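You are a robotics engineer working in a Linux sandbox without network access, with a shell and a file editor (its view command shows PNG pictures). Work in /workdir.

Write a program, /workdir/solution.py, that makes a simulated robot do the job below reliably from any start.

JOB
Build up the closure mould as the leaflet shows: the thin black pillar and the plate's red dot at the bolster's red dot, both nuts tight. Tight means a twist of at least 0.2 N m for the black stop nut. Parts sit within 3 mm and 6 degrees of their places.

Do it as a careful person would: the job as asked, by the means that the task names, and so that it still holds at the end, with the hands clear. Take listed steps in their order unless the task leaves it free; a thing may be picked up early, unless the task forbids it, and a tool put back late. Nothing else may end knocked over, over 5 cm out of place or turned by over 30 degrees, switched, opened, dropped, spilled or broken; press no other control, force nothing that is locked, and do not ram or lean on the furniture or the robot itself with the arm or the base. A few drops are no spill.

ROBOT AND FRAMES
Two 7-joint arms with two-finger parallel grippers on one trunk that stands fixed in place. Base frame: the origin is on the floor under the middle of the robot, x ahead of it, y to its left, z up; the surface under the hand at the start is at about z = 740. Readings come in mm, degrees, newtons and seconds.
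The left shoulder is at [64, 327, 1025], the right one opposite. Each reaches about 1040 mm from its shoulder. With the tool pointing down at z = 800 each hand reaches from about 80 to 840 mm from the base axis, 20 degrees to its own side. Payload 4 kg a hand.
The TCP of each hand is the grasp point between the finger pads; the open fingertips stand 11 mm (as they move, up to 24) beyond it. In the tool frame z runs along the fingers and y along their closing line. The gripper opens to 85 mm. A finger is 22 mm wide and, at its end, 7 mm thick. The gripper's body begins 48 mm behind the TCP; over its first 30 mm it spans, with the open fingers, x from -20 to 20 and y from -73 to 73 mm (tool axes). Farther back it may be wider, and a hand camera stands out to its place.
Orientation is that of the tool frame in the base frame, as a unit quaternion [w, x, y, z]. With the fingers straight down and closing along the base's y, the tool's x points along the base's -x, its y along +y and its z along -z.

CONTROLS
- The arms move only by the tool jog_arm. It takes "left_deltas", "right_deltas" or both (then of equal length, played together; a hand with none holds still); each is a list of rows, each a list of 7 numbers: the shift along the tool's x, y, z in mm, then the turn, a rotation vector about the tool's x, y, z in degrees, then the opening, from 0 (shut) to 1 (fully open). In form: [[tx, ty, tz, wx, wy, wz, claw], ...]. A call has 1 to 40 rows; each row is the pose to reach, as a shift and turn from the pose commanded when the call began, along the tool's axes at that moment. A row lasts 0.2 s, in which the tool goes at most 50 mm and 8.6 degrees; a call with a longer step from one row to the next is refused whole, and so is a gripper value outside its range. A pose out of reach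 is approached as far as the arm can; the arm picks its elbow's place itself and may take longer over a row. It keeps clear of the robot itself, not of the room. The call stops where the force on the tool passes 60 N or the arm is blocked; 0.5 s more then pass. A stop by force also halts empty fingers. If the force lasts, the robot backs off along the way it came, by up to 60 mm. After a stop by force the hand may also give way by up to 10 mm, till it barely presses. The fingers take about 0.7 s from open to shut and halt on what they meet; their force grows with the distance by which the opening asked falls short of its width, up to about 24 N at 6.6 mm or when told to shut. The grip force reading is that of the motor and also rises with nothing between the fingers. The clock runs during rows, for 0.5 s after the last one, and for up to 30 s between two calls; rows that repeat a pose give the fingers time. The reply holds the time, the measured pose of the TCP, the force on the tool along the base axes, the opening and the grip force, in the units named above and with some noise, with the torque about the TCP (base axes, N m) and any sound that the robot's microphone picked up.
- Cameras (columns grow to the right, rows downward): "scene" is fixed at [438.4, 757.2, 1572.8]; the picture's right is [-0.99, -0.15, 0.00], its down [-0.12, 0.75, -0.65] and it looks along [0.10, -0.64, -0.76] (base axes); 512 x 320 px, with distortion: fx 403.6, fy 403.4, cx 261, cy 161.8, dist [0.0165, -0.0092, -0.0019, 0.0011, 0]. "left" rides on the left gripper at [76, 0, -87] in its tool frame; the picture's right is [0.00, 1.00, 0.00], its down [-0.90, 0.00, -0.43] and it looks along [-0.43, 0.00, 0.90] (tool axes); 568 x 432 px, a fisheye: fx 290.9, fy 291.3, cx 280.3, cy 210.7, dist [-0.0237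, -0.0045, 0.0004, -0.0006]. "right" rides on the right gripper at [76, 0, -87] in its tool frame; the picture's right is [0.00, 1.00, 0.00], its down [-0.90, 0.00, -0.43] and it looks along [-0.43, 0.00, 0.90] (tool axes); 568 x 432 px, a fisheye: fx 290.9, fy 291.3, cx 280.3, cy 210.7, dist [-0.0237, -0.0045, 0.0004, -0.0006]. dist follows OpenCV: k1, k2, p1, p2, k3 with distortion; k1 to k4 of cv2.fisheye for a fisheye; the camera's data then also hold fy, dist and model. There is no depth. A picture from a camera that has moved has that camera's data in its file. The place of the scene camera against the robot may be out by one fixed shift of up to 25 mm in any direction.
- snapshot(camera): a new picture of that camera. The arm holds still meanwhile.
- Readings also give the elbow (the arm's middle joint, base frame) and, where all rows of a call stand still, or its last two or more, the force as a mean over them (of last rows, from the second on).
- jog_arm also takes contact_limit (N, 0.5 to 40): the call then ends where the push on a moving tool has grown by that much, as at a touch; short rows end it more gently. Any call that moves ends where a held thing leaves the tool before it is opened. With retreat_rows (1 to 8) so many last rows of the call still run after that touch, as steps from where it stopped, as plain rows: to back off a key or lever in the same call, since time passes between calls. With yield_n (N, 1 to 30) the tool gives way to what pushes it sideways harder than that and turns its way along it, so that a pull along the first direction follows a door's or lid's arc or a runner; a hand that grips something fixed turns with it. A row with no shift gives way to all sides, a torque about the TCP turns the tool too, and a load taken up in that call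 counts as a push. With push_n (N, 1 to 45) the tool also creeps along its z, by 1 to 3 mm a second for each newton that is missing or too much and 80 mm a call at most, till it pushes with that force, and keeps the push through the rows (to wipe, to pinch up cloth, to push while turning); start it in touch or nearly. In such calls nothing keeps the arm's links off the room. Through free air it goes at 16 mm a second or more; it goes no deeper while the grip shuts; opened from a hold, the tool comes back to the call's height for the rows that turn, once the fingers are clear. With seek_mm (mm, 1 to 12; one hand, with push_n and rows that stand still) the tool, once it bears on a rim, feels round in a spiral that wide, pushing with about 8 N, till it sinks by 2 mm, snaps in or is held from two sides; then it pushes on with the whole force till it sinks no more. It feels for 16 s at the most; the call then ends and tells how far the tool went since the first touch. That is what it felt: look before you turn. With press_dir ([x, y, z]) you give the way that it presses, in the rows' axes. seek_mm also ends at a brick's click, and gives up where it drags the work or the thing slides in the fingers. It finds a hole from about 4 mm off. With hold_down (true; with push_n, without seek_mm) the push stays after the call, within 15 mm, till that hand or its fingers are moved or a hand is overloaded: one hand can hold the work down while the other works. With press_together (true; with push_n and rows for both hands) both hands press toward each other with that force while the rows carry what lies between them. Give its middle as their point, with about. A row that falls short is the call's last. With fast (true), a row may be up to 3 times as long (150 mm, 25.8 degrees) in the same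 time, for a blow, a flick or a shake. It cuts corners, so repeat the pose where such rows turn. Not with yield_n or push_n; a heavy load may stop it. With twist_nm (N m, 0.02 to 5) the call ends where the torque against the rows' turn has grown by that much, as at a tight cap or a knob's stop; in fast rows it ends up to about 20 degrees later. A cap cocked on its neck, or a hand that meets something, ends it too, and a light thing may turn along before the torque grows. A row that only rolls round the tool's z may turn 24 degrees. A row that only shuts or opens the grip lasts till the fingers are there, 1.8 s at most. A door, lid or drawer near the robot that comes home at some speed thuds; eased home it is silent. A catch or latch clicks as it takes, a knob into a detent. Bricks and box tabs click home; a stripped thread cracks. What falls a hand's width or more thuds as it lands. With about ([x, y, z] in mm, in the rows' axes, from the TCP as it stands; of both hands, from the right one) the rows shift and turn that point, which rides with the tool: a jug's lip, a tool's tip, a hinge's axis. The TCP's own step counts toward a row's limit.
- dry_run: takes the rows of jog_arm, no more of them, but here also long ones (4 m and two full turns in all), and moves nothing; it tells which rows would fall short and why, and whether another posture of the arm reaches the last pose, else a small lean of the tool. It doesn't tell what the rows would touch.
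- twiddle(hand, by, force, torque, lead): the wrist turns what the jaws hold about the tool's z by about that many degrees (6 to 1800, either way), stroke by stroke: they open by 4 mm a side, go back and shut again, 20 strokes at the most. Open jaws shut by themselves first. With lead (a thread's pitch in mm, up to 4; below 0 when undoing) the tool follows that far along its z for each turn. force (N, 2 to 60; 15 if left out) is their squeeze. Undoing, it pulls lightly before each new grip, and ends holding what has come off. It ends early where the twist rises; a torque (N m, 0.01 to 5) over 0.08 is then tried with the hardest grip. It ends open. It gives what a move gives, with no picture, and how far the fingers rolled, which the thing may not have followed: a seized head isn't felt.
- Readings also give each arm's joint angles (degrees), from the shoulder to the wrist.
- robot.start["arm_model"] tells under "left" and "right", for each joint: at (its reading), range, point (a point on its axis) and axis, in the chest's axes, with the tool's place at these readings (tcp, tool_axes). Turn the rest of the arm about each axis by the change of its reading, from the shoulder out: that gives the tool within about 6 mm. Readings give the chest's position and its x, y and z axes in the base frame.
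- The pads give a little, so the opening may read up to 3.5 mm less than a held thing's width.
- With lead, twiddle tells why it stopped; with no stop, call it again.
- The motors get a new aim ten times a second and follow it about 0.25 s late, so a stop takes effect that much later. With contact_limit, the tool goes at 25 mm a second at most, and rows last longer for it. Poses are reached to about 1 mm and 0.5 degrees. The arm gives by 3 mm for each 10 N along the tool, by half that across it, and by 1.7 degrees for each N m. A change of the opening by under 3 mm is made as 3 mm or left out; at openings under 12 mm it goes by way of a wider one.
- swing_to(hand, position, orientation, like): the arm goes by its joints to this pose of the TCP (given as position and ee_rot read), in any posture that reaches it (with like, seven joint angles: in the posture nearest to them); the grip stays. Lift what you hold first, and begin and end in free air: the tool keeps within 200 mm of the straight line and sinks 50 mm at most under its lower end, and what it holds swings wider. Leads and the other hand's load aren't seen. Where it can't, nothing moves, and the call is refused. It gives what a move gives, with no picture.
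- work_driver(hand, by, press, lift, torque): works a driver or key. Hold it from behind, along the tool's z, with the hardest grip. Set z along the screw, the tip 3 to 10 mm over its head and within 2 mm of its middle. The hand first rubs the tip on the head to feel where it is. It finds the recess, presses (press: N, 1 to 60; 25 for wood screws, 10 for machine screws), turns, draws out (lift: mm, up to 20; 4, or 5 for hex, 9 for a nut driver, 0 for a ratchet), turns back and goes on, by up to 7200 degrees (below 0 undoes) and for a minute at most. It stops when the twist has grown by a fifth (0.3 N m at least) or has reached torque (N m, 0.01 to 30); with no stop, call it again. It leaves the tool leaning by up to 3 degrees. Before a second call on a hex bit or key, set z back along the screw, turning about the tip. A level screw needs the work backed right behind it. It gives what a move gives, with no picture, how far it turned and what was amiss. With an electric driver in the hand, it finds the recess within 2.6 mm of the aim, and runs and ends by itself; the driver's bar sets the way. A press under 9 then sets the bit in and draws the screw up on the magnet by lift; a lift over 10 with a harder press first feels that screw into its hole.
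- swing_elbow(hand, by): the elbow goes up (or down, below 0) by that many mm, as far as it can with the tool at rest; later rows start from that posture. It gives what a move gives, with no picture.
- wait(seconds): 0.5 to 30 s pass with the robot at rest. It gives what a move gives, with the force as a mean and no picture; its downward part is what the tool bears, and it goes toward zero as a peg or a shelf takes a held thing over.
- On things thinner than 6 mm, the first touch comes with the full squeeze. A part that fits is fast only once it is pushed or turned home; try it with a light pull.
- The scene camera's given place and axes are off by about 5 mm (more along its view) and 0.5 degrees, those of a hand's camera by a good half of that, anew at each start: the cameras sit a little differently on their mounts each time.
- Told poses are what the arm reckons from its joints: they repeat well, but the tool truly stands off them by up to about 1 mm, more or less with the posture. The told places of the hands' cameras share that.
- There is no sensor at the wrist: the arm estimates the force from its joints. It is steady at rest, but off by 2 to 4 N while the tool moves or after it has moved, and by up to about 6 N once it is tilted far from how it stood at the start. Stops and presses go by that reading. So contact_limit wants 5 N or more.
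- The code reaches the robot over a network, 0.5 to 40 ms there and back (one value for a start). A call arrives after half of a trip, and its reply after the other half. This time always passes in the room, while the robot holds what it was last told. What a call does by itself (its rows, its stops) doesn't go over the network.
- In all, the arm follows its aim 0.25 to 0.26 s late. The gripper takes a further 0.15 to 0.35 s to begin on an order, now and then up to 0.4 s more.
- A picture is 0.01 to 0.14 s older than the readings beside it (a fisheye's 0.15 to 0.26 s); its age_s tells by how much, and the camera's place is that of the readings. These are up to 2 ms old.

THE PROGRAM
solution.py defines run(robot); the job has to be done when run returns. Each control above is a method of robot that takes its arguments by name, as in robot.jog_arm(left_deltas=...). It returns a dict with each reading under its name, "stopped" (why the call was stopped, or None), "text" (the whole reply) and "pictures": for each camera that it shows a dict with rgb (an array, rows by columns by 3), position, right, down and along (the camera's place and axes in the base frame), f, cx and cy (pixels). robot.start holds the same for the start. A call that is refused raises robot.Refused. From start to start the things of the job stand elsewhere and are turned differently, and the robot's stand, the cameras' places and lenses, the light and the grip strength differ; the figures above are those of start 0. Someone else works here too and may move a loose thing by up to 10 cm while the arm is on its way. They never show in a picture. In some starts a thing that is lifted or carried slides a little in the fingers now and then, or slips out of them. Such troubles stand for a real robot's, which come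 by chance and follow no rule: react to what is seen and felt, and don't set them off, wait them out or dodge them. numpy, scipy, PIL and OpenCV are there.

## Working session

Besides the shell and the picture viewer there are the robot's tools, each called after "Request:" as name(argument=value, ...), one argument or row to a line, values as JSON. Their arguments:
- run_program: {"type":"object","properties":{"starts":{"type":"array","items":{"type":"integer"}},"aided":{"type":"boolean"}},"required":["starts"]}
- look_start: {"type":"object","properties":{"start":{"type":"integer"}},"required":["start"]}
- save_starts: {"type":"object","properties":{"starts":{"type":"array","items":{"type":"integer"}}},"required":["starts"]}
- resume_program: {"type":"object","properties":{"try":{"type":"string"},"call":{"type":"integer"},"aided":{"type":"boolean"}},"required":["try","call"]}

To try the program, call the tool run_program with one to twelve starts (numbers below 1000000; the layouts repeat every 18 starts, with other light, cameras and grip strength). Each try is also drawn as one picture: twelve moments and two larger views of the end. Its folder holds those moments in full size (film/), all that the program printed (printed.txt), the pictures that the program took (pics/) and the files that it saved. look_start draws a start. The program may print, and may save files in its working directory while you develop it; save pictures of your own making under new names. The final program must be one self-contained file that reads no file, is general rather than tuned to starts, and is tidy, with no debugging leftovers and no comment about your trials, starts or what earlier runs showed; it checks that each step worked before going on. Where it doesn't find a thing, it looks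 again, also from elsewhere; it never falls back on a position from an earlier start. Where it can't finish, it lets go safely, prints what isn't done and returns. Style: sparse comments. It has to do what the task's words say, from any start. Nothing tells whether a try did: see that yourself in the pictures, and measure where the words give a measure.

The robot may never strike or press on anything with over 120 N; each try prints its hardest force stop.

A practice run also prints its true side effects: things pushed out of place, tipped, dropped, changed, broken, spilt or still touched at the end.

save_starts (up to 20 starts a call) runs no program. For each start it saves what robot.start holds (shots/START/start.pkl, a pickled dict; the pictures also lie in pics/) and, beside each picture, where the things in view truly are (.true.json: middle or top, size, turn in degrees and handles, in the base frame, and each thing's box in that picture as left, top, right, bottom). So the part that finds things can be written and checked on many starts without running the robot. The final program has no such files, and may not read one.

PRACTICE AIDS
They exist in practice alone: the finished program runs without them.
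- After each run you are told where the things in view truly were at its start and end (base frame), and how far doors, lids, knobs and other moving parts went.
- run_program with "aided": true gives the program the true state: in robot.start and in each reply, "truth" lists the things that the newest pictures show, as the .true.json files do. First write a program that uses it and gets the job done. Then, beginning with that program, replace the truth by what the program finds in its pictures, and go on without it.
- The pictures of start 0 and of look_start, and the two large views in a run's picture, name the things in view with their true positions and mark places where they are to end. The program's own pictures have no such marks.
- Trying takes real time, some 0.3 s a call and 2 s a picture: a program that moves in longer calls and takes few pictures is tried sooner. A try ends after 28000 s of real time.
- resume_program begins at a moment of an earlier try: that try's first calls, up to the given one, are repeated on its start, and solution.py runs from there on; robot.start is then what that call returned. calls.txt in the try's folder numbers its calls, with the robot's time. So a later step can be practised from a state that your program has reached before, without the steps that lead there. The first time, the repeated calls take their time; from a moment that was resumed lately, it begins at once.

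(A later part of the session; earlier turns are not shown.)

View /workdir/v/a.png

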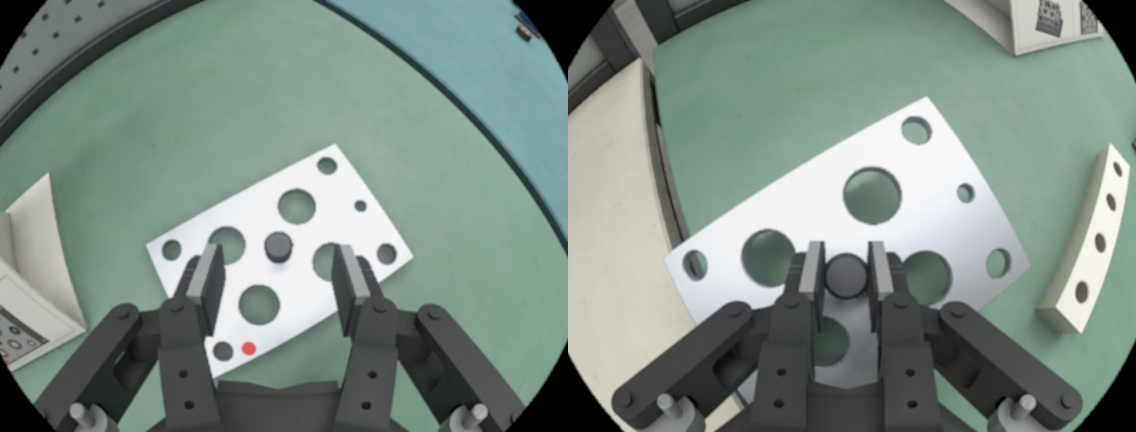

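```bash
cd /workdir/dev; wc -l p*.py; cat p1_geom.py p2_things.py
```

```text
  187 p1_geom.py
  348 p2_things.py
  183 p2b_hunt.py
  189 p3_arm.py
  106 p4_plan.py
  334 p5_look.py
  332 p6_job.py
 1679 total
"""Builds up the closure mould: cores, pillars, springs, plate, rings, stop nuts."""
import collections
import contextlib
import copy
import functools
import itertools
from types import SimpleNamespace

import cv2
import numpy as np
from scipy import ndimage
from scipy.spatial.transform import Rotation

TABLE = 740.0
UP = np.array([0.0, 0.0, 1.0])
FLIP = np.diag([1.0, -1.0, -1.0])
CAMERA_AT = np.array([76.0, 0.0, -87.0])
SIGHT = np.array([-0.43, 0.0, 0.9])


# ---------------------------------------------------------------- geometry

def turn(vec):
    return Rotation.from_rotvec(vec, degrees=True).as_matrix()


def turn_of(R):
    return Rotation.from_matrix(R).as_rotvec(degrees=True)


def rz(deg):
    c, s = np.cos(np.radians(deg)), np.sin(np.radians(deg))
    return np.array([[c, -s, 0], [s, c, 0], [0, 0, 1.0]])


def wrap(deg, period=360.0):
    return (deg + period / 2) % period - period / 2


def heading(v):
    return float(np.degrees(np.arctan2(v[1], v[0])))


def unit(v):
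    return v / (np.linalg.norm(v, axis=-1, keepdims=True) + 1e-12)


def apart(a, b):
    return float(np.hypot(a[0] - b[0], a[1] - b[1]))


def at(p, z):
    return np.array([p[0], p[1], z], float)


def angle(a, b):
    return float(np.degrees(np.arccos(np.clip(unit(a) @ unit(b), -1, 1))))


def align(a, b):
    """The least turn that takes direction a to direction b."""
    axis = np.cross(a, b)
    return turn(unit(axis) * np.degrees(np.arctan2(np.linalg.norm(axis), np.dot(a, b))))


def tool(az, lean=0.0):
    """Tool pointing down, its camera toward az and its fingers leaning that way."""
    return rz(az) @ turn([0, -lean, 0]) @ FLIP


def split(R):
    """Tool axes as an azimuth and the tilt that is left over."""
    az = heading(align(R[:, 2], -UP) @ R[:, 0])
    return az, turn_of(rz(-az) @ R @ FLIP)


def grid(x0, x1, y0, y1, z, step):
    x, y = np.meshgrid(np.arange(x0, x1, step), np.arange(y0, y1, step))
    return np.stack([x, y, np.full_like(x, z, dtype=float)], -1)


# ---------------------------------------------------------------- pictures

def ramp(v, a, b):
    return np.clip((v - a) / (b - a), 0, 1).astype(np.float32)


class View:
    """One picture with its camera, and colour maps relative to the bench's mat."""

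    def __init__(self, pic):
        self.rgb = np.asarray(pic['rgb'], np.float32)
        self.p = np.array(pic['position'], float)
        u, _, vt = np.linalg.svd(np.array([pic['right'], pic['down'], pic['along']], float).T)
        self.R = u @ vt
        self.f = np.array([pic['f'], pic.get('fy', pic['f'])], float)
        self.c = np.array([pic['cx'], pic['cy']], float)
        self.dist = np.array(pic.get('dist', np.zeros(5)), float)
        self.fisheye = pic.get('model') == 'fisheye'
        self.lens = np.zeros(self.rgb.shape[:2], np.float32)
        self.lens[3:-3, 3:-3] = 1
        if self.fisheye:
            rows, cols = np.indices(self.lens.shape)
            self.lens[np.hypot(cols - self.c[0], rows - self.c[1]) > 0.98 * self.f[0]] = 0
        self.open = self.lens.copy()
        self.maps = self.classify()

    def classify(self):
        log = np.log(cv2.GaussianBlur(self.rgb, (0, 0), 0.8) + 8)
        r, b, light = log[..., 0] - log[..., 1], log[..., 2] - log[..., 1], log.mean(2)
        mat = (r < -0.12) & (b < -0.04) & (r < b) & (b > 1.2 * r) & (light > 4.0)
        if mat.sum() < 500:
            mat = light > 4.0
        r, b, light = (m - np.median(m[mat]) for m in (r, b, light))
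        lit = ramp(light, -0.85, -0.55)
        return {'mat': ramp(np.hypot(r, b), 0.14, 0.07) * lit,
                'steel': ramp(r, 0.08, 0.16) * ramp(r, 0.4, 0.3) * ramp(b, -0.02, 0.04) * ramp(b, 0.45, 0.35) * lit,
                'blue': ramp(b - r, 0.25, 0.45) * ramp(b, 0.25, 0.4),
                'gold': ramp(r - b, 0.25, 0.45) * ramp(b, 0.0, -0.1),
                'red': ramp(r, 0.35, 0.6) * ramp(b, -0.05, 0.05),
                'dark': ramp(light, -0.4, -0.8) * ramp(b - r, 0.35, 0.2) * ramp(r - b, 0.35, 0.2)}

    def cover(self, balls):
        """Marks the pixels that these balls hide."""
        far = np.linalg.norm(balls[:, :3] - self.p, axis=1)
        ahead = (balls[:, :3] - self.p) @ self.R[:, 2] > 0.25 * far
        ahead &= far > 2 * balls[:, 3]
        for uv, size in zip(self.project(balls[ahead, :3]), balls[ahead, 3] / far[ahead]):
            cv2.circle(self.open, (int(uv[0]), int(uv[1])), int(1.2 * size * self.f[0] + 9), 0, -1)

    def shifted(self, mount):
        view = copy.copy(self)
        view.p, view.R = self.p + self.R @ mount[:3], self.R @ turn(mount[3:6])
        return view

    def tinted(self):
        """The picture's colours alone, without its light and shade."""
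        view = copy.copy(self)
        view.rgb = 300 * (self.rgb + 10) / (self.rgb + 10).mean(2, keepdims=True)
        return view

    def project(self, pts):
        q = (np.asarray(pts, float) - self.p) @ self.R
        k = self.dist
        if self.fisheye:
            r = np.hypot(q[..., 0], q[..., 1]) + 1e-9
            t = np.arctan2(r, q[..., 2])
            t2 = np.minimum(t * t, 2.0)
            s = t * (1 + t2 * (k[0] + t2 * (k[1] + t2 * (k[2] + t2 * k[3])))) / r
            return q[..., :2] * s[..., None] * self.f + self.c
        xy = q[..., :2] / np.maximum(q[..., 2:], 1.0)
        r2 = np.minimum((xy * xy).sum(-1, keepdims=True), 1.5)
        return xy * (1 + r2 * (k[0] + r2 * k[1])) * self.f + self.c

    def depths(self, things):
        """How far it is to these things at each pixel of a hand's camera."""
        rows, cols = np.indices(self.lens.shape)[:, ::2, ::2]
        xy = (np.stack([cols, rows], -1) + 0.5 - self.c) / self.f
        r = np.linalg.norm(xy, axis=2, keepdims=True)
        t = r / (1 + r ** 2 * (self.dist[0] + r ** 2 * self.dist[1]))
        rays = np.dstack([unit(xy) * np.sin(t), np.cos(t)]) @ self.R.T
        depth = np.full(rows.shape, 1e4, np.float32)
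        for thing in things:
            far = np.linalg.norm(thing.middle - self.p)
            cone = rays @ (thing.middle - self.p) > np.sqrt(max(far ** 2 - (thing.size + 3) ** 2, 0))
            aimed, way = rays[cone], np.full(cone.sum(), max(far - thing.size, 0.0))
            for _ in range(18):
                gap = thing.distance(self.p + way[:, None] * aimed)
                way += gap * (gap > 1)
            depth[cone] = np.minimum(depth[cone], np.where(gap < 2, way, 1e4))
        return cv2.resize(depth, self.lens.shape[::-1], interpolation=cv2.INTER_NEAREST)

    def sample(self, img, pts):
        uv = self.project(pts).astype(np.float32)
        return cv2.remap(img, uv[..., 0], uv[..., 1], cv2.INTER_LINEAR)


def find_bench(views):
    """The way the bench faces, and its extent (near, far, right, left) in axes turned that way."""
    pts = grid(-200, 1400, -1400, 1400, TABLE, 8)
    mat = np.max([v.sample(v.maps['mat'], pts) for v in views], 0) > 0.6
    labels, count = ndimage.label(ndimage.binary_opening(mat, iterations=3))
    sizes = np.bincount(labels.ravel())[1:]
    xy = pts[np.isin(labels, 1 + np.flatnonzero(sizes > 0.15 * sizes.max()))][:, :2]
    facing = float(max(range(-80, 81), key=lambda a: np.percentile(xy @ rz(a)[:2, 0], 0.3)))
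    low, high = np.percentile(xy @ rz(facing)[:2, :2], [0.3, 99.7], axis=0)
    return facing, np.array([low[0], high[0], low[1], high[1]])


# ---------------------------------------------------------------- the things

def rod(r, z0, z1, edges='', x=0.0):
    return SimpleNamespace(x=x, a=r, b=None, z0=z0, z1=z1, edges=edges)


def block(a, b, z0, z1, edges='', x=0.0):
    return SimpleNamespace(x=x, a=a, b=b, z0=z0, z1=z1, edges=edges)


def circle(x, y, z, r, n=28):
    a = np.arange(n) * 2 * np.pi / n
    return np.column_stack([x + r * np.cos(a), y + r * np.sin(a), np.full(n, z), -np.sin(a), np.cos(a), 0 * a])


def segment(p, q, gap=2.5):
    p, q = np.array(p, float), np.array(q, float)
    n = int(np.clip(np.linalg.norm(q - p) / gap, 1, 24))
    s = (np.arange(n)[:, None] + 1) / (n + 1)
    return np.hstack([p + s * (q - p), np.tile(unit(q - p), (n, 1))])


def oblong(x, y, z, a, b):
    c = [(x + a, y + b, z), (x - a, y + b, z), (x - a, y - b, z), (x + a, y - b, z)]
    return np.vstack([segment(c[i - 1], c[i]) for i in range(4)])


CORNERS = [(-1, -1), (-1, 1), (1, 1), (1, -1)]
POCKETS = [(33.0 * a, 27.0 * b) for a, b in CORNERS]
BORES = [(76.0 * a, 46.0 * b) for a, b in CORNERS]
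STUDS = [(-80.0, 0.0), (80.0, 0.0)]
SLOTS = [-78.0, -26.0, 26.0, 78.0]
DECK = 52.0

# Each thing stands on z = 0. Edges to fit: top, bottom, sides; 'o' keeps the outline only.
SOLIDS = {
    'bolster': [block(97.5, 65.5, 0, DECK), block(121, 65.5, 0, 10)] + [rod(4, DECK, DECK + 43, x=x) for x, _ in STUDS],
    'plate': [block(96, 61.5, 0, 10, 't'), rod(5.5, 10, 25), rod(9.8, 25, 43, 't')],
    'rack': [block(105, 20, 0, 30.5, 't')],
    'leaflet': [block(212, 3, 0, 300)],
    'stand': [block(98, 213, 0, 3, x=96), block(45, 130, 0, 180, x=150)],
    'finger': [block(11, 7, 0, 60)],
    'core': [block(13.75, 13.75, 0, 15.5, 'ts'), rod(11, 15.5, 68, 's'), rod(8.95, 68, 72, 't')],
    'pillar': [rod(6.4, 0, 1.5, 'b'), rod(8, 1.5, 81.5, 's'), rod(6.4, 81.5, 83, 't')],
    'thin pillar': [rod(5.5, 0, 1.5, 'b'), rod(7, 1.5, 81.5, 's'), rod(5.5, 81.5, 83, 't')],
    'spring': [rod(12.6, 2, 23.2, 'tbso')],
    'ring': [rod(15, 0, 8), rod(17.5, 8, 16, 'ts')],
    'nut': [rod(7.7, 0, 22, 'bso'), rod(13.8, 22, 33.7, 'tbso')],
}
MARKS = {
    'bolster': [oblong(x, y, DECK, 15.5, 15.5) for x, y in POCKETS] + [circle(-55.2, -56.2, DECK, 5.3)]
    + [circle(x, y, DECK, 9.1 if k else 8.0) for k, (x, y) in enumerate(BORES)],
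    'plate': [circle(x, y, 10, 15.7) for x, y in POCKETS] + [circle(-56.3, -52.5, 10, 5.2)]
    + [circle(x, y, 10, 8.8 if k else 7.8) for k, (x, y) in enumerate(BORES)] + [circle(x, y, 10, 5.2) for x, y in STUDS],
    'leaflet': [segment((x, -3, 0), (x, -3, 297)) for x in (-210, 210)] + [segment((-210, -3, 0), (210, -3, 0))],
    'ring': [circle(0, 0, 16, 11.4)],
}


class Thing:
    def __init__(self, kind, p, R=None):
        self.kind, self.p, self.R = kind, np.array(p, float), np.eye(3) if R is None else R
        self.solids = SOLIDS[kind]
        self.height = max(s.z1 for s in self.solids)
        self.size = max(np.linalg.norm([abs(s.x) + s.a, s.b or 0, self.height / 2]) for s in self.solids)

    @property
    def yaw(self):
        return heading(self.R[:, 0])

    @property
    def tilt(self):
        return angle(self.R[:, 2], UP)

    @property
    def upright(self):
        return self.tilt < 18

    @property
    def middle(self):
        return self.place([0, 0, self.height / 2])

    def place(self, local):
        return self.p + np.asarray(local, float) @ self.R.T

    def moved(self, p, R):
        other = copy.copy(self)
        other.p, other.R = np.array(p, float), R
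        return other

    def flipped(self):
        return self.moved(self.place([0, 0, self.height]), self.R @ FLIP)

    def out_of(self, p, R):
        """This thing, given in the frame (p, R), in the base frame."""
        return self.moved(p + R @ self.p, R @ self.R)

    def into(self, p, R):
        return self.moved((self.p - p) @ R, R.T @ self.R)

    def distance(self, pts):
        q = (pts - self.p) @ self.R
        best = np.inf
        for s in self.solids:
            x, y = q[..., 0] - s.x, q[..., 1]
            d = [np.hypot(x, y) - s.a] if s.b is None else [abs(x) - s.a, abs(y) - s.b]
            d = np.array(d + [abs(q[..., 2] - (s.z0 + s.z1) / 2) - (s.z1 - s.z0) / 2])
            best = np.minimum(best, np.sqrt((np.maximum(d, 0) ** 2).sum(0)) + np.minimum(d.max(0), 0))
        return best

    def hulls(self, margin=0.0):
        """Points round each solid."""
        return [self.place(np.vstack([circle(s.x, 0, z, s.a + margin, 10) if s.b is None
                                      else oblong(s.x, 0, z, s.a + margin, s.b + margin)[::2]
                                      for z in (s.z0, s.z1 + margin)])[:, :3]) for s in self.solids]

    def edges(self, eye, others=()):
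        """Points and tangents of the edges that can be seen from eye."""
        e = (eye - self.p) @ self.R
        found = list(MARKS.get(self.kind, []))
        for s in self.solids:
            for z in [z for z, key in ((s.z1, 't'), (s.z0, 'b')) if key in s.edges]:
                found.append(circle(s.x, 0, z, s.a, 36) if s.b is None else oblong(0, 0, z, s.a, s.b))
            if 's' in s.edges and s.b is not None:
                found += [segment((a * s.a, b * s.b, s.z0), (a * s.a, b * s.b, s.z1), 4) for a, b in CORNERS]
            elif 's' in s.edges and np.hypot(e[0], e[1]) > 1.5 * s.a:
                for sign in (-1, 1):
                    rim = rz(heading(e) + sign * np.degrees(np.arccos(s.a / np.hypot(e[0], e[1]))))[:, 0] * s.a
                    found.append(segment(at(rim, s.z0), at(rim, s.z1), 3.5))
        found = np.vstack(found)
        pts, tangents = self.place(found[:, :3]), found[:, 3:] @ self.R.T
        back = unit(eye - pts)
        across = np.cross(back, tangents)
        keep = np.linalg.norm(across, axis=1) > 0.25
        ray = pts[:, None] + np.arange(1.5, 95, 1.5)[:, None] * back[:, None]
        keep &= self.distance(ray).min(1) > -0.3
        for other in others:
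            if other.distance(ray[:, ::8]).min() < 10:
                keep &= other.distance(ray).min(1) > 0.7
        if 'o' in self.solids[0].edges:
            line = pts[:, None] + np.arange(-40, 40, 1.0)[:, None] * back[:, None]
            aside = 0.6 * unit(across)[:, None]
            keep &= np.maximum(self.distance(line + aside).min(1), self.distance(line - aside).min(1)) > 0
        return pts[keep], tangents[keep]


class Mould(Thing):
    """The bolster with the parts built onto it, which are kept in its own frame."""

    def __init__(self, bolster):
        super().__init__('bolster', bolster.p, bolster.R)
        self.built = []

    def pieces(self):
        return [Thing('bolster', self.p, self.R)] + [t.out_of(self.p, self.R) for t in self.built]

    def edges(self, eye, others=()):
        pieces = self.pieces()
        found = [t.edges(eye, [*others, *(o for o in pieces if o is not t)]) for t in pieces]
        return np.vstack([f[0] for f in found]), np.vstack([f[1] for f in found])


# ---------------------------------------------------------------- finding things

def disc(r0, r1, centres=((0, 0),)):
    g = grid(-r1, r1 + 0.1, -r1, r1 + 0.1, 0, min(1.0, r1 / 4))[..., :2].reshape(-1, 2)
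    g = g[(np.hypot(*g.T) >= r0) & (np.hypot(*g.T) <= r1)]
    return np.vstack([g + c for c in centres])


def patch(x0, x1, y0, y1):
    return grid(x0, x1 + 0.1, y0, y1 + 0.1, 0, 1.0 if x1 - x0 < 80 else 2.0)[..., :2].reshape(-1, 2)


def frame(a, b, width):
    g = patch(-a - width, a + width, -b - width, b + width)
    return g[(abs(g[:, 0]) > a) | (abs(g[:, 1]) > b)]


def holed(a, b, holes):
    g = patch(-a, a, -b, b)
    for centres, r in holes:
        g = g[np.linalg.norm(g[:, None] - np.array(centres), axis=2).min(1) > r]
    return g


def pose_on_table(kind, x, y, yaw, tilt=0):
    if kind == 'leaflet':
        return Thing(kind, [x, y, TABLE], rz(yaw) @ turn([-30, 0, 0]))
    thing = Thing(kind, [0, 0, 0], rz(yaw) @ turn([0, tilt, 0]))
    lowest = np.vstack(thing.hulls())[:, 2].min() if tilt else 0
    return thing.moved([x, y, TABLE] - at(thing.middle, lowest), thing.R)


# Looks from above: grid step, yaw step, yaw period and layers of (colour, height, points, weight).
LOOKS = {
    'bolster': (4, 4, 360, [('steel', DECK, holed(94, 62, [(BORES, 11), (POCKETS, 21)]), 0.4),
                            ('dark', DECK, disc(0, 6, BORES), 0.25), ('red', DECK, disc(0, 4, [(-55, -56)]), 0.2),
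                            ('mat', 0, frame(135, 95, 12), 0.15)]),
    'plate': (4, 4, 360, [('steel', 10, holed(93, 59, [(BORES, 11), (POCKETS, 18), ([(0, 0)], 20)]), 0.35),
                          ('mat', 10, disc(0, 11, POCKETS), 0.25), ('red', 10, disc(0, 4, [(-56, -52.5)]), 0.2),
                          ('mat', 0, frame(100, 66, 8), 0.2)]),
    'rack': (3, 3, 180, [('steel', 30, holed(103, 18, [([(x, 0) for x in SLOTS], 11)]), 0.6),
                         ('steel', 30, frame(107, 22, 6), -0.6), ('mat', 0, frame(115, 32, 8), 0.4)]),
    'leaflet': (6, 3, 360, [('steel', 15, patch(-206, 206, 2, 14), 0.4), ('steel', 50, patch(-206, 206, 20, 40), 0.2),
                            ('mat', 0, patch(-210, 210, -16, -4), 0.3),
                            ('mat', 15, np.vstack([patch(216, 230, 0, 16), patch(-230, -216, 0, 16)]), 0.1)]),
    'core': (2, 15, 90, [('steel', 72, disc(0, 9), 0.65), ('steel', 72, disc(13, 17), -0.45),
                           ('steel', 14, holed(13, 13, [([(0, 0)], 12)]), 0.35), ('steel', 14, frame(16, 16, 4), -0.25)]),
    'spring': (1.5, 360, 360, [('blue', 22, disc(9.5, 12.5), 0.6), ('blue', 12, disc(9.5, 12.5), 0.4),
                               ('blue', 12, disc(19, 23), -0.6)]),
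    'ring': (1.5, 360, 360, [('gold', 16, disc(12.5, 17), 1.0), ('gold', 12, disc(21, 25), -0.6)]),
    'nut': (1.5, 360, 360, [('dark', 30, disc(6, 13), 0.7), ('dark', 10, disc(0, 7), 0.3),
                            ('dark', 30, disc(16, 20), -0.8)]),
    'lying nut': (2, 12, 360, [('dark', 14, patch(6, 16, -13, 13), 0.5), ('dark', 14, patch(-16, 4, -7, 7), 0.5),
                                ('dark', 14, np.vstack([patch(-17, 2, 10, 15), patch(-17, 2, -15, -10)]), -0.5),
                                ('dark', 14, frame(20, 17, 4), -0.5)]),
}


def search(views, look, area, facing=0.0, known=(), count=1, least=0.5):
    """The best places for a look within area (in axes turned by facing), with known things blanked out."""
    step, yaw_step, period, layers = LOOKS[look]
    masks = []
    for view in views:
        masks.append(view.open.copy())
        for hull in (h for thing in known for h in thing.hulls(2.0)):
            if ((hull - view.p) @ view.R[:, 2]).max() > 0:
                cv2.fillConvexPoly(masks[-1], cv2.convexHull(view.project(hull).astype(np.int32)), 0)
    size = int(max(np.hypot(*pts.T).max() for _, _, pts, _ in layers) / step) + 2
    x0, x1, y0, y1 = np.array(area) + np.array([-1, 1, -1, 1]) * size * step
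    fields = []
    for colour, z, _, _ in layers:
        pts = grid(x0, x1, y0, y1, TABLE + z, step) @ rz(facing).T
        total = weight = 0
        for view, mask in zip(views, masks):
            w = view.sample(mask, pts) * unit(view.p - pts)[..., 2].astype(np.float32) ** 4
            total, weight = total + w * view.sample(view.maps[colour], pts), weight + w
        seen = np.minimum(weight / 0.05, 1)
        fields.append((total / (weight + 1e-6) * seen, seen))
    best = np.full(fields[0][0].shape, -1.0)
    best_yaw = np.zeros(best.shape)
    for yaw in np.arange(0, period, yaw_step):
        score = 0
        for (_, _, pts, gain), (value, seen) in zip(layers, fields):
            cells = np.rint(pts @ rz(yaw)[:2, :2].T / step).astype(int) + size
            kernel = np.zeros((2 * size + 1, 2 * size + 1), np.float32)
            np.add.at(kernel, (cells[:, 1], cells[:, 0]), 1 / len(pts))
            score = score + gain * cv2.filter2D(value, -1, kernel) / np.maximum(cv2.filter2D(seen, -1, kernel), 0.7)
        best_yaw[score > best] = yaw
        best = np.maximum(best, score)
    best, best_yaw = best[size:-size, size:-size], best_yaw[size:-size, size:-size]
    xy = grid(x0, x1, y0, y1, 0, step)[size:-size, size:-size] @ rz(facing).T
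    found = []
    while len(found) < count and best.max() > least:
        k = np.unravel_index(best.argmax(), best.shape)
        thing = pose_on_table(look.replace('lying ', ''), *xy[k][:2], best_yaw[k] + facing, 90 * look.startswith('lying'))
        thing.score = float(best[k])
        found.append(thing)
        best[np.linalg.norm(xy - xy[k], axis=2) < 24] = -1
    return found


def edge_profiles(view, uv, normals, span):
    """Edge strength along the normals, every half pixel."""
    t = np.arange(-span - 2, span + 2.1, 0.5)
    tangents = normals[:, ::-1] * [1, -1]
    line = uv[:, None] + t[:, None] * normals[:, None]
    colour = 0
    for k in (-1.5, 0, 1.5):
        q = (line + k * tangents[:, None]).astype(np.float32)
        colour = colour + cv2.remap(view.rgb, q[..., 0], q[..., 1], cv2.INTER_LINEAR) / 3
    slope = ndimage.gaussian_filter1d(colour, 1.3, axis=1, order=1)[:, 4:-4] * 2
    grey = slope.mean(2, keepdims=True)
    return np.sqrt(grey[..., 0] ** 2 + 4 * ((slope - grey) ** 2).mean(2))


def fit(thing, views, slack, pivot=None, others=(), masked=True, mount_slack=None):
    """Fits the thing's edges to the pictures.

    slack is the doubt about its pose: three shifts and three turns, about pivot = (point, axes).
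    With mount_slack the camera's place on the hand is fitted too.
    Returns the fitted thing, with the share of its edges that were found, and the mount's correction.
    """
    origin, axes = pivot or (thing.middle, np.eye(3))
    sigma = np.r_[slack, np.zeros(6) if mount_slack is None else mount_slack]
    free = np.flatnonzero(sigma)
    rng = np.random.default_rng(0)

    def posed(u):
        x = np.zeros(12)
        x[free] = u * sigma[free]
        S = turn(axes @ x[3:6])
        return thing.moved(origin + axes @ x[:3] + S @ (thing.p - origin), S @ thing.R), x[6:]

    u, share = np.zeros(len(free)), 0.0
    for span, scatter in ((22, 1.0), (8, 0.25), (4, 0), (2.5, 0), (2, 0)):
        now, mount = posed(u)
        nudged = [posed(u + 0.01 * d) for d in np.eye(len(u))]
        rates, profiles = [], []
        for view in views:
            cam = view.shifted(mount)
            pts, tangents = now.edges(cam.p, others)
            if len(pts) == 0:
                continue
            keep = cam.sample(view.open if masked else view.lens, pts[None])[0] > 0.5
            pts, tangents = pts[keep], tangents[keep]
            if len(pts) == 0:
                continue
            uv = cam.project(pts)
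            normals = unit(cam.project(pts + 0.1 * tangents) - uv)[:, ::-1] * [1, -1]
            local = (pts - now.p) @ now.R
            rates.append(np.stack([((view.shifted(m).project(t.place(local)) - uv) * normals).sum(1) * 100
                                   for t, m in nudged], 1))
            profiles.append(edge_profiles(view, uv, normals, span))
        if sum(map(len, rates)) < 15:
            share = 0.0
            break
        rates, profiles = np.vstack(rates), np.vstack(profiles)
        each = np.arange(len(rates))
        if scatter:
            worth = ndimage.gaussian_filter1d(profiles / (profiles + 8), 2.5 * scatter + 0.5, axis=1)
            worth = np.pad(worth - np.median(worth, axis=1, keepdims=True), ((0, 0), (1, 1)))
            tries = np.zeros((1, len(u)))
            for size, n in ((1.0, 250), (0.4, 50), (0.15, 25), (0.06, 15)):
                tries = np.vstack([tries] + [c + size * scatter * rng.standard_normal((n * (12 // len(tries)), len(u)))
                                             for c in tries])
                cells = np.clip(np.rint(2 * (tries @ rates.T + span)).astype(int) + 1, 0, worth.shape[1] - 1)
                merit = worth[each, cells].mean(1) - 0.004 * ((u + tries) ** 2).sum(1)
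                tries = tries[np.argsort(-merit)[:12]]
            u = u + tries[0]
            continue
        offsets = np.arange(-span, span + 0.1, 0.5)
        k = np.clip((profiles * np.exp(-0.5 * (offsets / span) ** 2)).argmax(1), 1, len(offsets) - 2)
        a, b, c = profiles[each, k - 1], profiles[each, k], profiles[each, k + 1]
        gap = offsets[k] + 0.5 * np.clip(0.5 * (a - c) / np.minimum(a - 2 * b + c, -1e-6), -1, 1)
        trust = ramp(b, 1.5, 6) * (b >= np.maximum(a, c))
        d = np.zeros(len(u))
        for _ in range(6):
            w = trust / (1 + ((gap - rates @ d) / 0.6) ** 2)
            d = np.linalg.solve(rates.T @ (rates * w[:, None]) + np.eye(len(u)), rates.T @ (w * gap) - u)
        u = u + d
        share = float(np.mean((abs(gap - rates @ d) < 1.0) & (trust > 0.4)))
    result, mount = posed(u)
    result.share = share
    return result, mount
```

```bash
cd /workdir/dev; cat p3_arm.py p4_plan.py
```

```text
# ---------------------------------------------------------------- the arms

class Astray(Exception):
    """Something is not as it was thought to be, and the spot has to be looked at."""

    def __init__(self, what, spot, yaw=0.0):
        super().__init__(what)
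        self.spot, self.yaw = np.array(spot), yaw


class Stuck(Exception):
    """The job cannot go on."""


def tip_length(width):
    """How far the fingertips stand beyond the TCP."""
    return np.sqrt(57.15 ** 2 - (width / 2 - 5.5) ** 2) - 32.8


@functools.lru_cache(maxsize=None)
def hand_balls(width):
    """The hand as balls (x, y, z, radius) in the tool frame."""
    w, t = width / 2, tip_length(width)
    elbow = (56 + 0.22 * w, -63 - 0.5 * w)
    bars = [((w + 3.5, t - 3.5), (w + 3.5, t - 35), 11, 3.5),
            ((w + 10.5, t - 9), (w + 10.5, t - 37), 10, 3.5),
            ((w + 7, t - 44), (w + 25, t - 49), 14, 7),
            ((w + 7, t - 48), (13, -75), 19.5, 7),
            ((w + 25, t - 49), elbow, 15, 7),
            ((0, -62), (14, -62), 20, 14),
            ((0, -85), (30, -80), 20, 14),
            ((0, -125), (0, -330), 0, 42)]
    balls = [(79, 0, -95, 22), (-48, 0, -90, 17), (-48, 0, -106, 17),
             (56, -26, -152, 24), (56, 0, -152, 24), (56, 26, -152, 24)]
    balls += [(x, y, t - 1, 1) for x in (-10, 10) for y in (w + 1, w + 6, -w - 1, -w - 6)]
    for a, b, half, r in bars:
        for y, z in np.linspace(a, b, int(apart(a, b) / (1.6 * r)) + 2):
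            for x in np.linspace(r - half, half - r, int(half / r) + 1) if half else [0]:
                balls += [(x, y, z, r), (x, -y, z, r)] if y else [(x, y, z, r)]
    return np.array(balls, float)


def carried(balls, p, R):
    return np.column_stack([p + balls[:, :3] @ R.T, balls[:, 3]])


class Arm:
    def __init__(self, robot, name):
        self.robot, self.name = robot, name
        self.side = 1 if name == 'left' else -1
        model, start = robot.start['arm_model'][name], robot.start
        points = np.array(model['point'])
        self.shoulder = np.array(start['chest position']) + at(points[0], points[1][2])
        self.upper = np.linalg.norm(points[3] - points[1])
        self.fore = np.linalg.norm(points[5] - points[3])
        self.hand = np.linalg.norm(np.array(model['tcp']) - points[5])
        self.swing_sign = np.sign(model['axis'][0][2])
        self.roll_sign = -np.sign(np.dot(model['axis'][6], model['tool_axes'][2]))
        self.mount = np.zeros(6)
        self.opening = 85.0
        self.held = None
        self.read(start)

    def read(self, reply):
        self.p = np.array(reply[self.name + '_position'], float)
        self.R = Rotation.from_quat(np.roll(reply[self.name + '_ee_rot'], -1)).as_matrix()
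        self.width = float(reply[self.name + '_width'])
        self.force = np.array(reply[self.name + '_ft_force'], float)
        self.joints = np.array(reply[self.name + '_joint angles'], float)
        self.stopped = reply.get('stopped')
        self.aim = self.p, self.R
        self.reply = reply  # dev
        return reply

    def load(self):
        """The held thing in the base frame."""
        return self.held.out_of(self.p, self.R)

    def body(self):
        """Hand and load as balls in the tool frame."""
        if self.held is None:
            return hand_balls(round(min(max(self.width, self.opening), 85)))
        pts = np.vstack(self.held.hulls())
        return np.vstack([hand_balls(round(self.width)), np.column_stack([pts, np.ones(len(pts))])])

    def snap(self):
        view = View(self.robot.snapshot(camera=self.name)['pictures'][self.name])
        view.cover(carried(hand_balls(round(min(self.width, 85))), self.p, self.R))
        view.arm = self
        dev_picture(self)  # dev
        return view.shifted(self.mount)

    def bearing(self, p, R):
        return heading(p - self.hand * R[:, 2] - self.shoulder)

    def strain(self, p, R):
        """Zero for an easy pose, one at the limit of reach or of a joint."""
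        line = p - self.hand * R[:, 2] - self.shoulder
        d = np.linalg.norm(line)
        reach = (d - (self.upper + self.fore - 60)) / 48
        if d > self.upper + self.fore - 2 or d < 280:
            return max(reach, 2.0)
        along = (d * d + self.upper ** 2 - self.fore ** 2) / (2 * d)
        line = line / d
        elbow = line * along + unit(UP - line * line[2]) * np.sqrt(self.upper ** 2 - along ** 2)
        out = unit(at(line, 0))
        slope = np.degrees(np.arcsin(elbow @ out / self.upper))
        fore = unit(line * d - elbow)
        bend = np.degrees(np.arccos(np.clip(fore @ R[:, 2], -1, 1)))
        hinge = unit(np.cross(fore, R[:, 2]))
        twist = np.degrees(np.arccos(np.clip(hinge @ [-out[1], out[0], 0], -1, 1)))
        roll = np.degrees(np.arccos(np.clip(-hinge @ R[:, 1], -1, 1)))
        return max(0.0, reach, (24 - slope) / 14, (40 - bend) / 20, (bend - 95) / 17, (twist - 60) / 45, (roll - 100) / 55)

    def jog(self, poses, **options):
        """Plays (position, axes) rows, given in the base frame."""
        claw = float(np.clip(self.opening / 85, 0, 1))
        for first in range(0, len(poses), 40):
            chunk, (p, R) = poses[first:first + 40], self.aim
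            rows = [[*map(float, R.T @ (q - p)), *map(float, turn_of(R.T @ S)), claw] for q, S in chunk]
            self.read(self.robot.jog_arm(**{self.name + '_deltas': rows}, **options))
            p, R = chunk[-1]
            dev_move(self, p, R, len(chunk), options)  # dev
            stopped = self.stopped
            self.check_grip()
            if stopped:
                return False
            if 'push_n' not in options and self.near(p, R, 2.5):
                # Rows count from the commanded pose, of which the reading is only a rough sign.
                self.aim = p + 0.3 * (self.p - p), turn(0.3 * turn_of(self.R @ R.T)) @ R
        return True

    def check_grip(self):
        if self.held and 'left the tool' in (self.stopped or ''):
            self.read(self.robot.wait(seconds=0.8))
        if self.held and self.width < PARTS[self.held.kind].width - 6:
            load, self.held = self.load(), None
            log('DROPPED', load.kind, load.middle)
            self.rise(50, step=12.0)
            raise Astray('the %s slipped out of the fingers' % load.kind, load.middle, load.yaw)

    def near(self, p, R, within):
        return np.linalg.norm(self.p - p) < within and np.linalg.norm(turn_of(self.R.T @ R)) < within * 0.7

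    def rows(self, goals, step):
        """Straight rows through the goals, turning the way that keeps the last joint off its stops."""
        poses, (p, R) = [], self.aim
        az, tilt = split(R)
        roll = self.roll_sign * self.joints[6]
        roll += wrap(az - self.bearing(p, R) - roll)
        for q, S in goals:
            new_az, new_tilt = split(S)
            new_roll = wrap(new_az - self.bearing(q, S))
            swing = wrap(self.bearing(q, S) - self.bearing(p, R)) + new_roll - roll
            if abs(wrap(swing)) < 20:
                new_roll, swing = new_roll + wrap(swing) - swing, wrap(swing)
            n = int(max(np.linalg.norm(q - p) / step, np.hypot(swing, np.linalg.norm(new_tilt - tilt)) / 7.5)) + 1
            for s in np.arange(1, n + 1) / n:
                poses.append((p + s * (q - p), rz(az + s * swing) @ turn(tilt + s * (new_tilt - tilt)) @ FLIP))
            p, R, az, tilt, roll = q, S, new_az, new_tilt, new_roll
        return poses

    def go(self, *goals, step=20.0, rest=1, **options):
        poses = self.rows(goals, step)
        return self.jog(poses + poses[-1:] * rest, **options)

    def settle(self, p, R, step=10.0):
        for _ in range(3):
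            if not self.go((p, R), step=step) or self.near(p, R, 1.0):
                break

    def grip(self, opening):
        self.opening = opening
        self.jog([self.aim] * 2)

    def rise(self, by, **options):
        return self.go((self.aim[0] + by * UP, self.aim[1]), **options)

    def unfold(self, p, R):
        """Goes to a pose in the plain elbow-up posture."""
        like = [float(self.swing_sign * self.bearing(p, R)), 30.0, 0.0, 80.0, 0.0, 60.0, 0.0]
        quat = np.roll(Rotation.from_matrix(R).as_quat(), 1)
        try:
            self.read(self.robot.swing_to(hand=self.name, position=p.tolist(), orientation=quat.tolist(), like=like))
        except self.robot.Refused:
            log('swing refused')
            self.go((p, R), step=40.0)


# ---------------------------------------------------------------- planning

# Width between the pads, height of the fingertips, depth of the hold behind them, highest holds (standing, lying),
# length of the way into the part's place, and the push that it gets there.
Part = collections.namedtuple('Part', 'width tip hold highest entry push')
PARTS = {'core': Part(22, 44, 12, (62, 42), 16, 18),
         'pillar': Part(16, 58, 11, (75, 50), 26, 14),
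         'thin pillar': Part(14, 58, 11, (75, 50), 26, 14),
         'spring': Part(25.5, 7, 8, (17,), 58, 9),
         'plate': Part(19.6, 22, 11, (35,), 33, 14),
         'ring': Part(35, 9.3, 4, (14,), 30, 9),
         'nut': Part(27.6, 20, 4, (25,), 9, 6)}
SYMMETRY = {'core': 90, 'plate': 360}
REVERSIBLE = ('pillar', 'thin pillar', 'spring')

# The leaflet's order: part, places on the bolster, height over its deck. The first bore is at the red dot.
STEPS = [('core', POCKETS, -16), ('pillar', BORES[1:], -25.5), ('thin pillar', BORES[:1], -25.5), ('spring', BORES, 0),
         ('plate', [(0, 0)], 24.7), ('ring', POCKETS, 26.7), ('nut', STUDS, 34.7)]

# How far the hand may lean against the part's axis.
STEEP = [0, 12, -12, 24, -24]
SLANTED = [36, -36, 45, -45, 54, -54]
CROSSWISE = [90, -90, 78, -78, 66, -66]
OVERTURNED = [126, -126, 135, -135]

Hold = collections.namedtuple('Hold', 'cost arm part held')
Move = collections.namedtuple('Move', 'cost arm part held goal')


def hand_for(held, goal):
    """The tool pose that brings a held thing to goal."""
    R = goal.R @ held.R.T
    return goal.p - R @ held.p, R


def gaps(balls, things):
    found = [(balls[:, 2] - balls[:, 3]).min() - TABLE]
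    for thing in things:
        near = balls[np.linalg.norm(balls[:, :3] - thing.middle, axis=1) - balls[:, 3] < thing.size + 30]
        if len(near):
            found.append((thing.distance(near[:, :3]) - near[:, 3]).min())
    return np.array(found)


def hand_gaps(opening, p, R, things):
    return gaps(carried(hand_balls(opening), p, R), things)


def pose_cost(arm, p, R, opening, things, headroom):
    if R[2, 2] > -0.48 or abs(R[2, 1]) > 0.14:
        return np.inf
    strain = max(arm.strain(p, R), arm.strain(p + headroom * UP, R))
    if strain > 1:
        return np.inf
    room = hand_gaps(opening, p, R, things)
    if room.min() < 0.5:
        return np.inf
    roll = wrap(split(R)[0] - arm.bearing(p, R))
    return strain ** 2 + 2 * (np.maximum(1 - room / 10, 0) ** 2).sum() + 4 * (1 + R[2, 2]) + (roll / 200) ** 2


def grasp(part, spin, lean, highest):
    spec, R = PARTS[part.kind], part.R @ tool(spin, lean)
    if abs(lean) > 100:
        # The lower corner of the fingertips goes beside the axis, near the part's top.
        end = part.place([0, 0, part.height - 2.5]) + 11 * np.sign(R[2, 0]) * R[:, 0]
    else:
        height = spec.tip + spec.hold * np.cos(np.radians(lean)) + 11 * abs(np.sin(np.radians(lean)))
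        point = part.place([0, 0, min(height, highest)])
        floor = max(TABLE, point[2] - spec.width / 2) if abs(part.R[2, 2]) < 0.5 else TABLE
        end = point + spec.hold * R[:, 2]
        end[2] = max(end[2], floor + 2.5 + 11 * abs(R[2, 0]))
    return end - tip_length(spec.width) * R[:, 2], R


def holds(arms, part, things, leans, failed=()):
    """The ways to take hold of a part, easiest first."""
    spec, period = PARTS[part.kind], SYMMETRY.get(part.kind, 15)
    ends = [part, part.flipped()] if part.kind in REVERSIBLE else [part]
    heights = spec.highest[:1] if part.upright else spec.highest[::-1]
    found = {}
    for end, lean, highest, spin in itertools.product(ends, leans, heights, range(0, 360, 15)):
        p, R = grasp(end, spin, lean, highest)
        extra = part.upright * abs(lean) / 24 + 1.5 * heights.index(highest)
        extra += 3 * sum(np.linalg.norm(p - q) < 10 and angle(R[:, 0], S[:, 0]) < 25 for q, S in failed)
        for arm in arms:
            cost, key = pose_cost(arm, p, R, spec.width + 12, things, 90) + extra, (arm, end, lean, highest, spin % period)
            if cost < (found[key].cost if key in found else np.inf):
                found[key] = Hold(cost, arm, end, end.into(p, R))
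    return sorted(found.values(), key=lambda hold: hold.cost)


def plan(options, goal, things):
    """The easiest move that takes a part to goal in one of these holds, or None."""
    best, headroom = None, 45 if goal.kind == 'nut' else 100
    for hold in options:
        if best and hold.cost > best.cost:
            break
        for spin in range(0, 360, SYMMETRY.get(goal.kind, 15)):
            end = goal.moved(goal.p, goal.R @ rz(spin))
            cost = hold.cost + pose_cost(hold.arm, *hand_for(hold.held, end), PARTS[goal.kind].width + 8, things, headroom)
            if cost < (best.cost if best else np.inf):
                best = Move(cost, *hold[1:], end)
    return best
```

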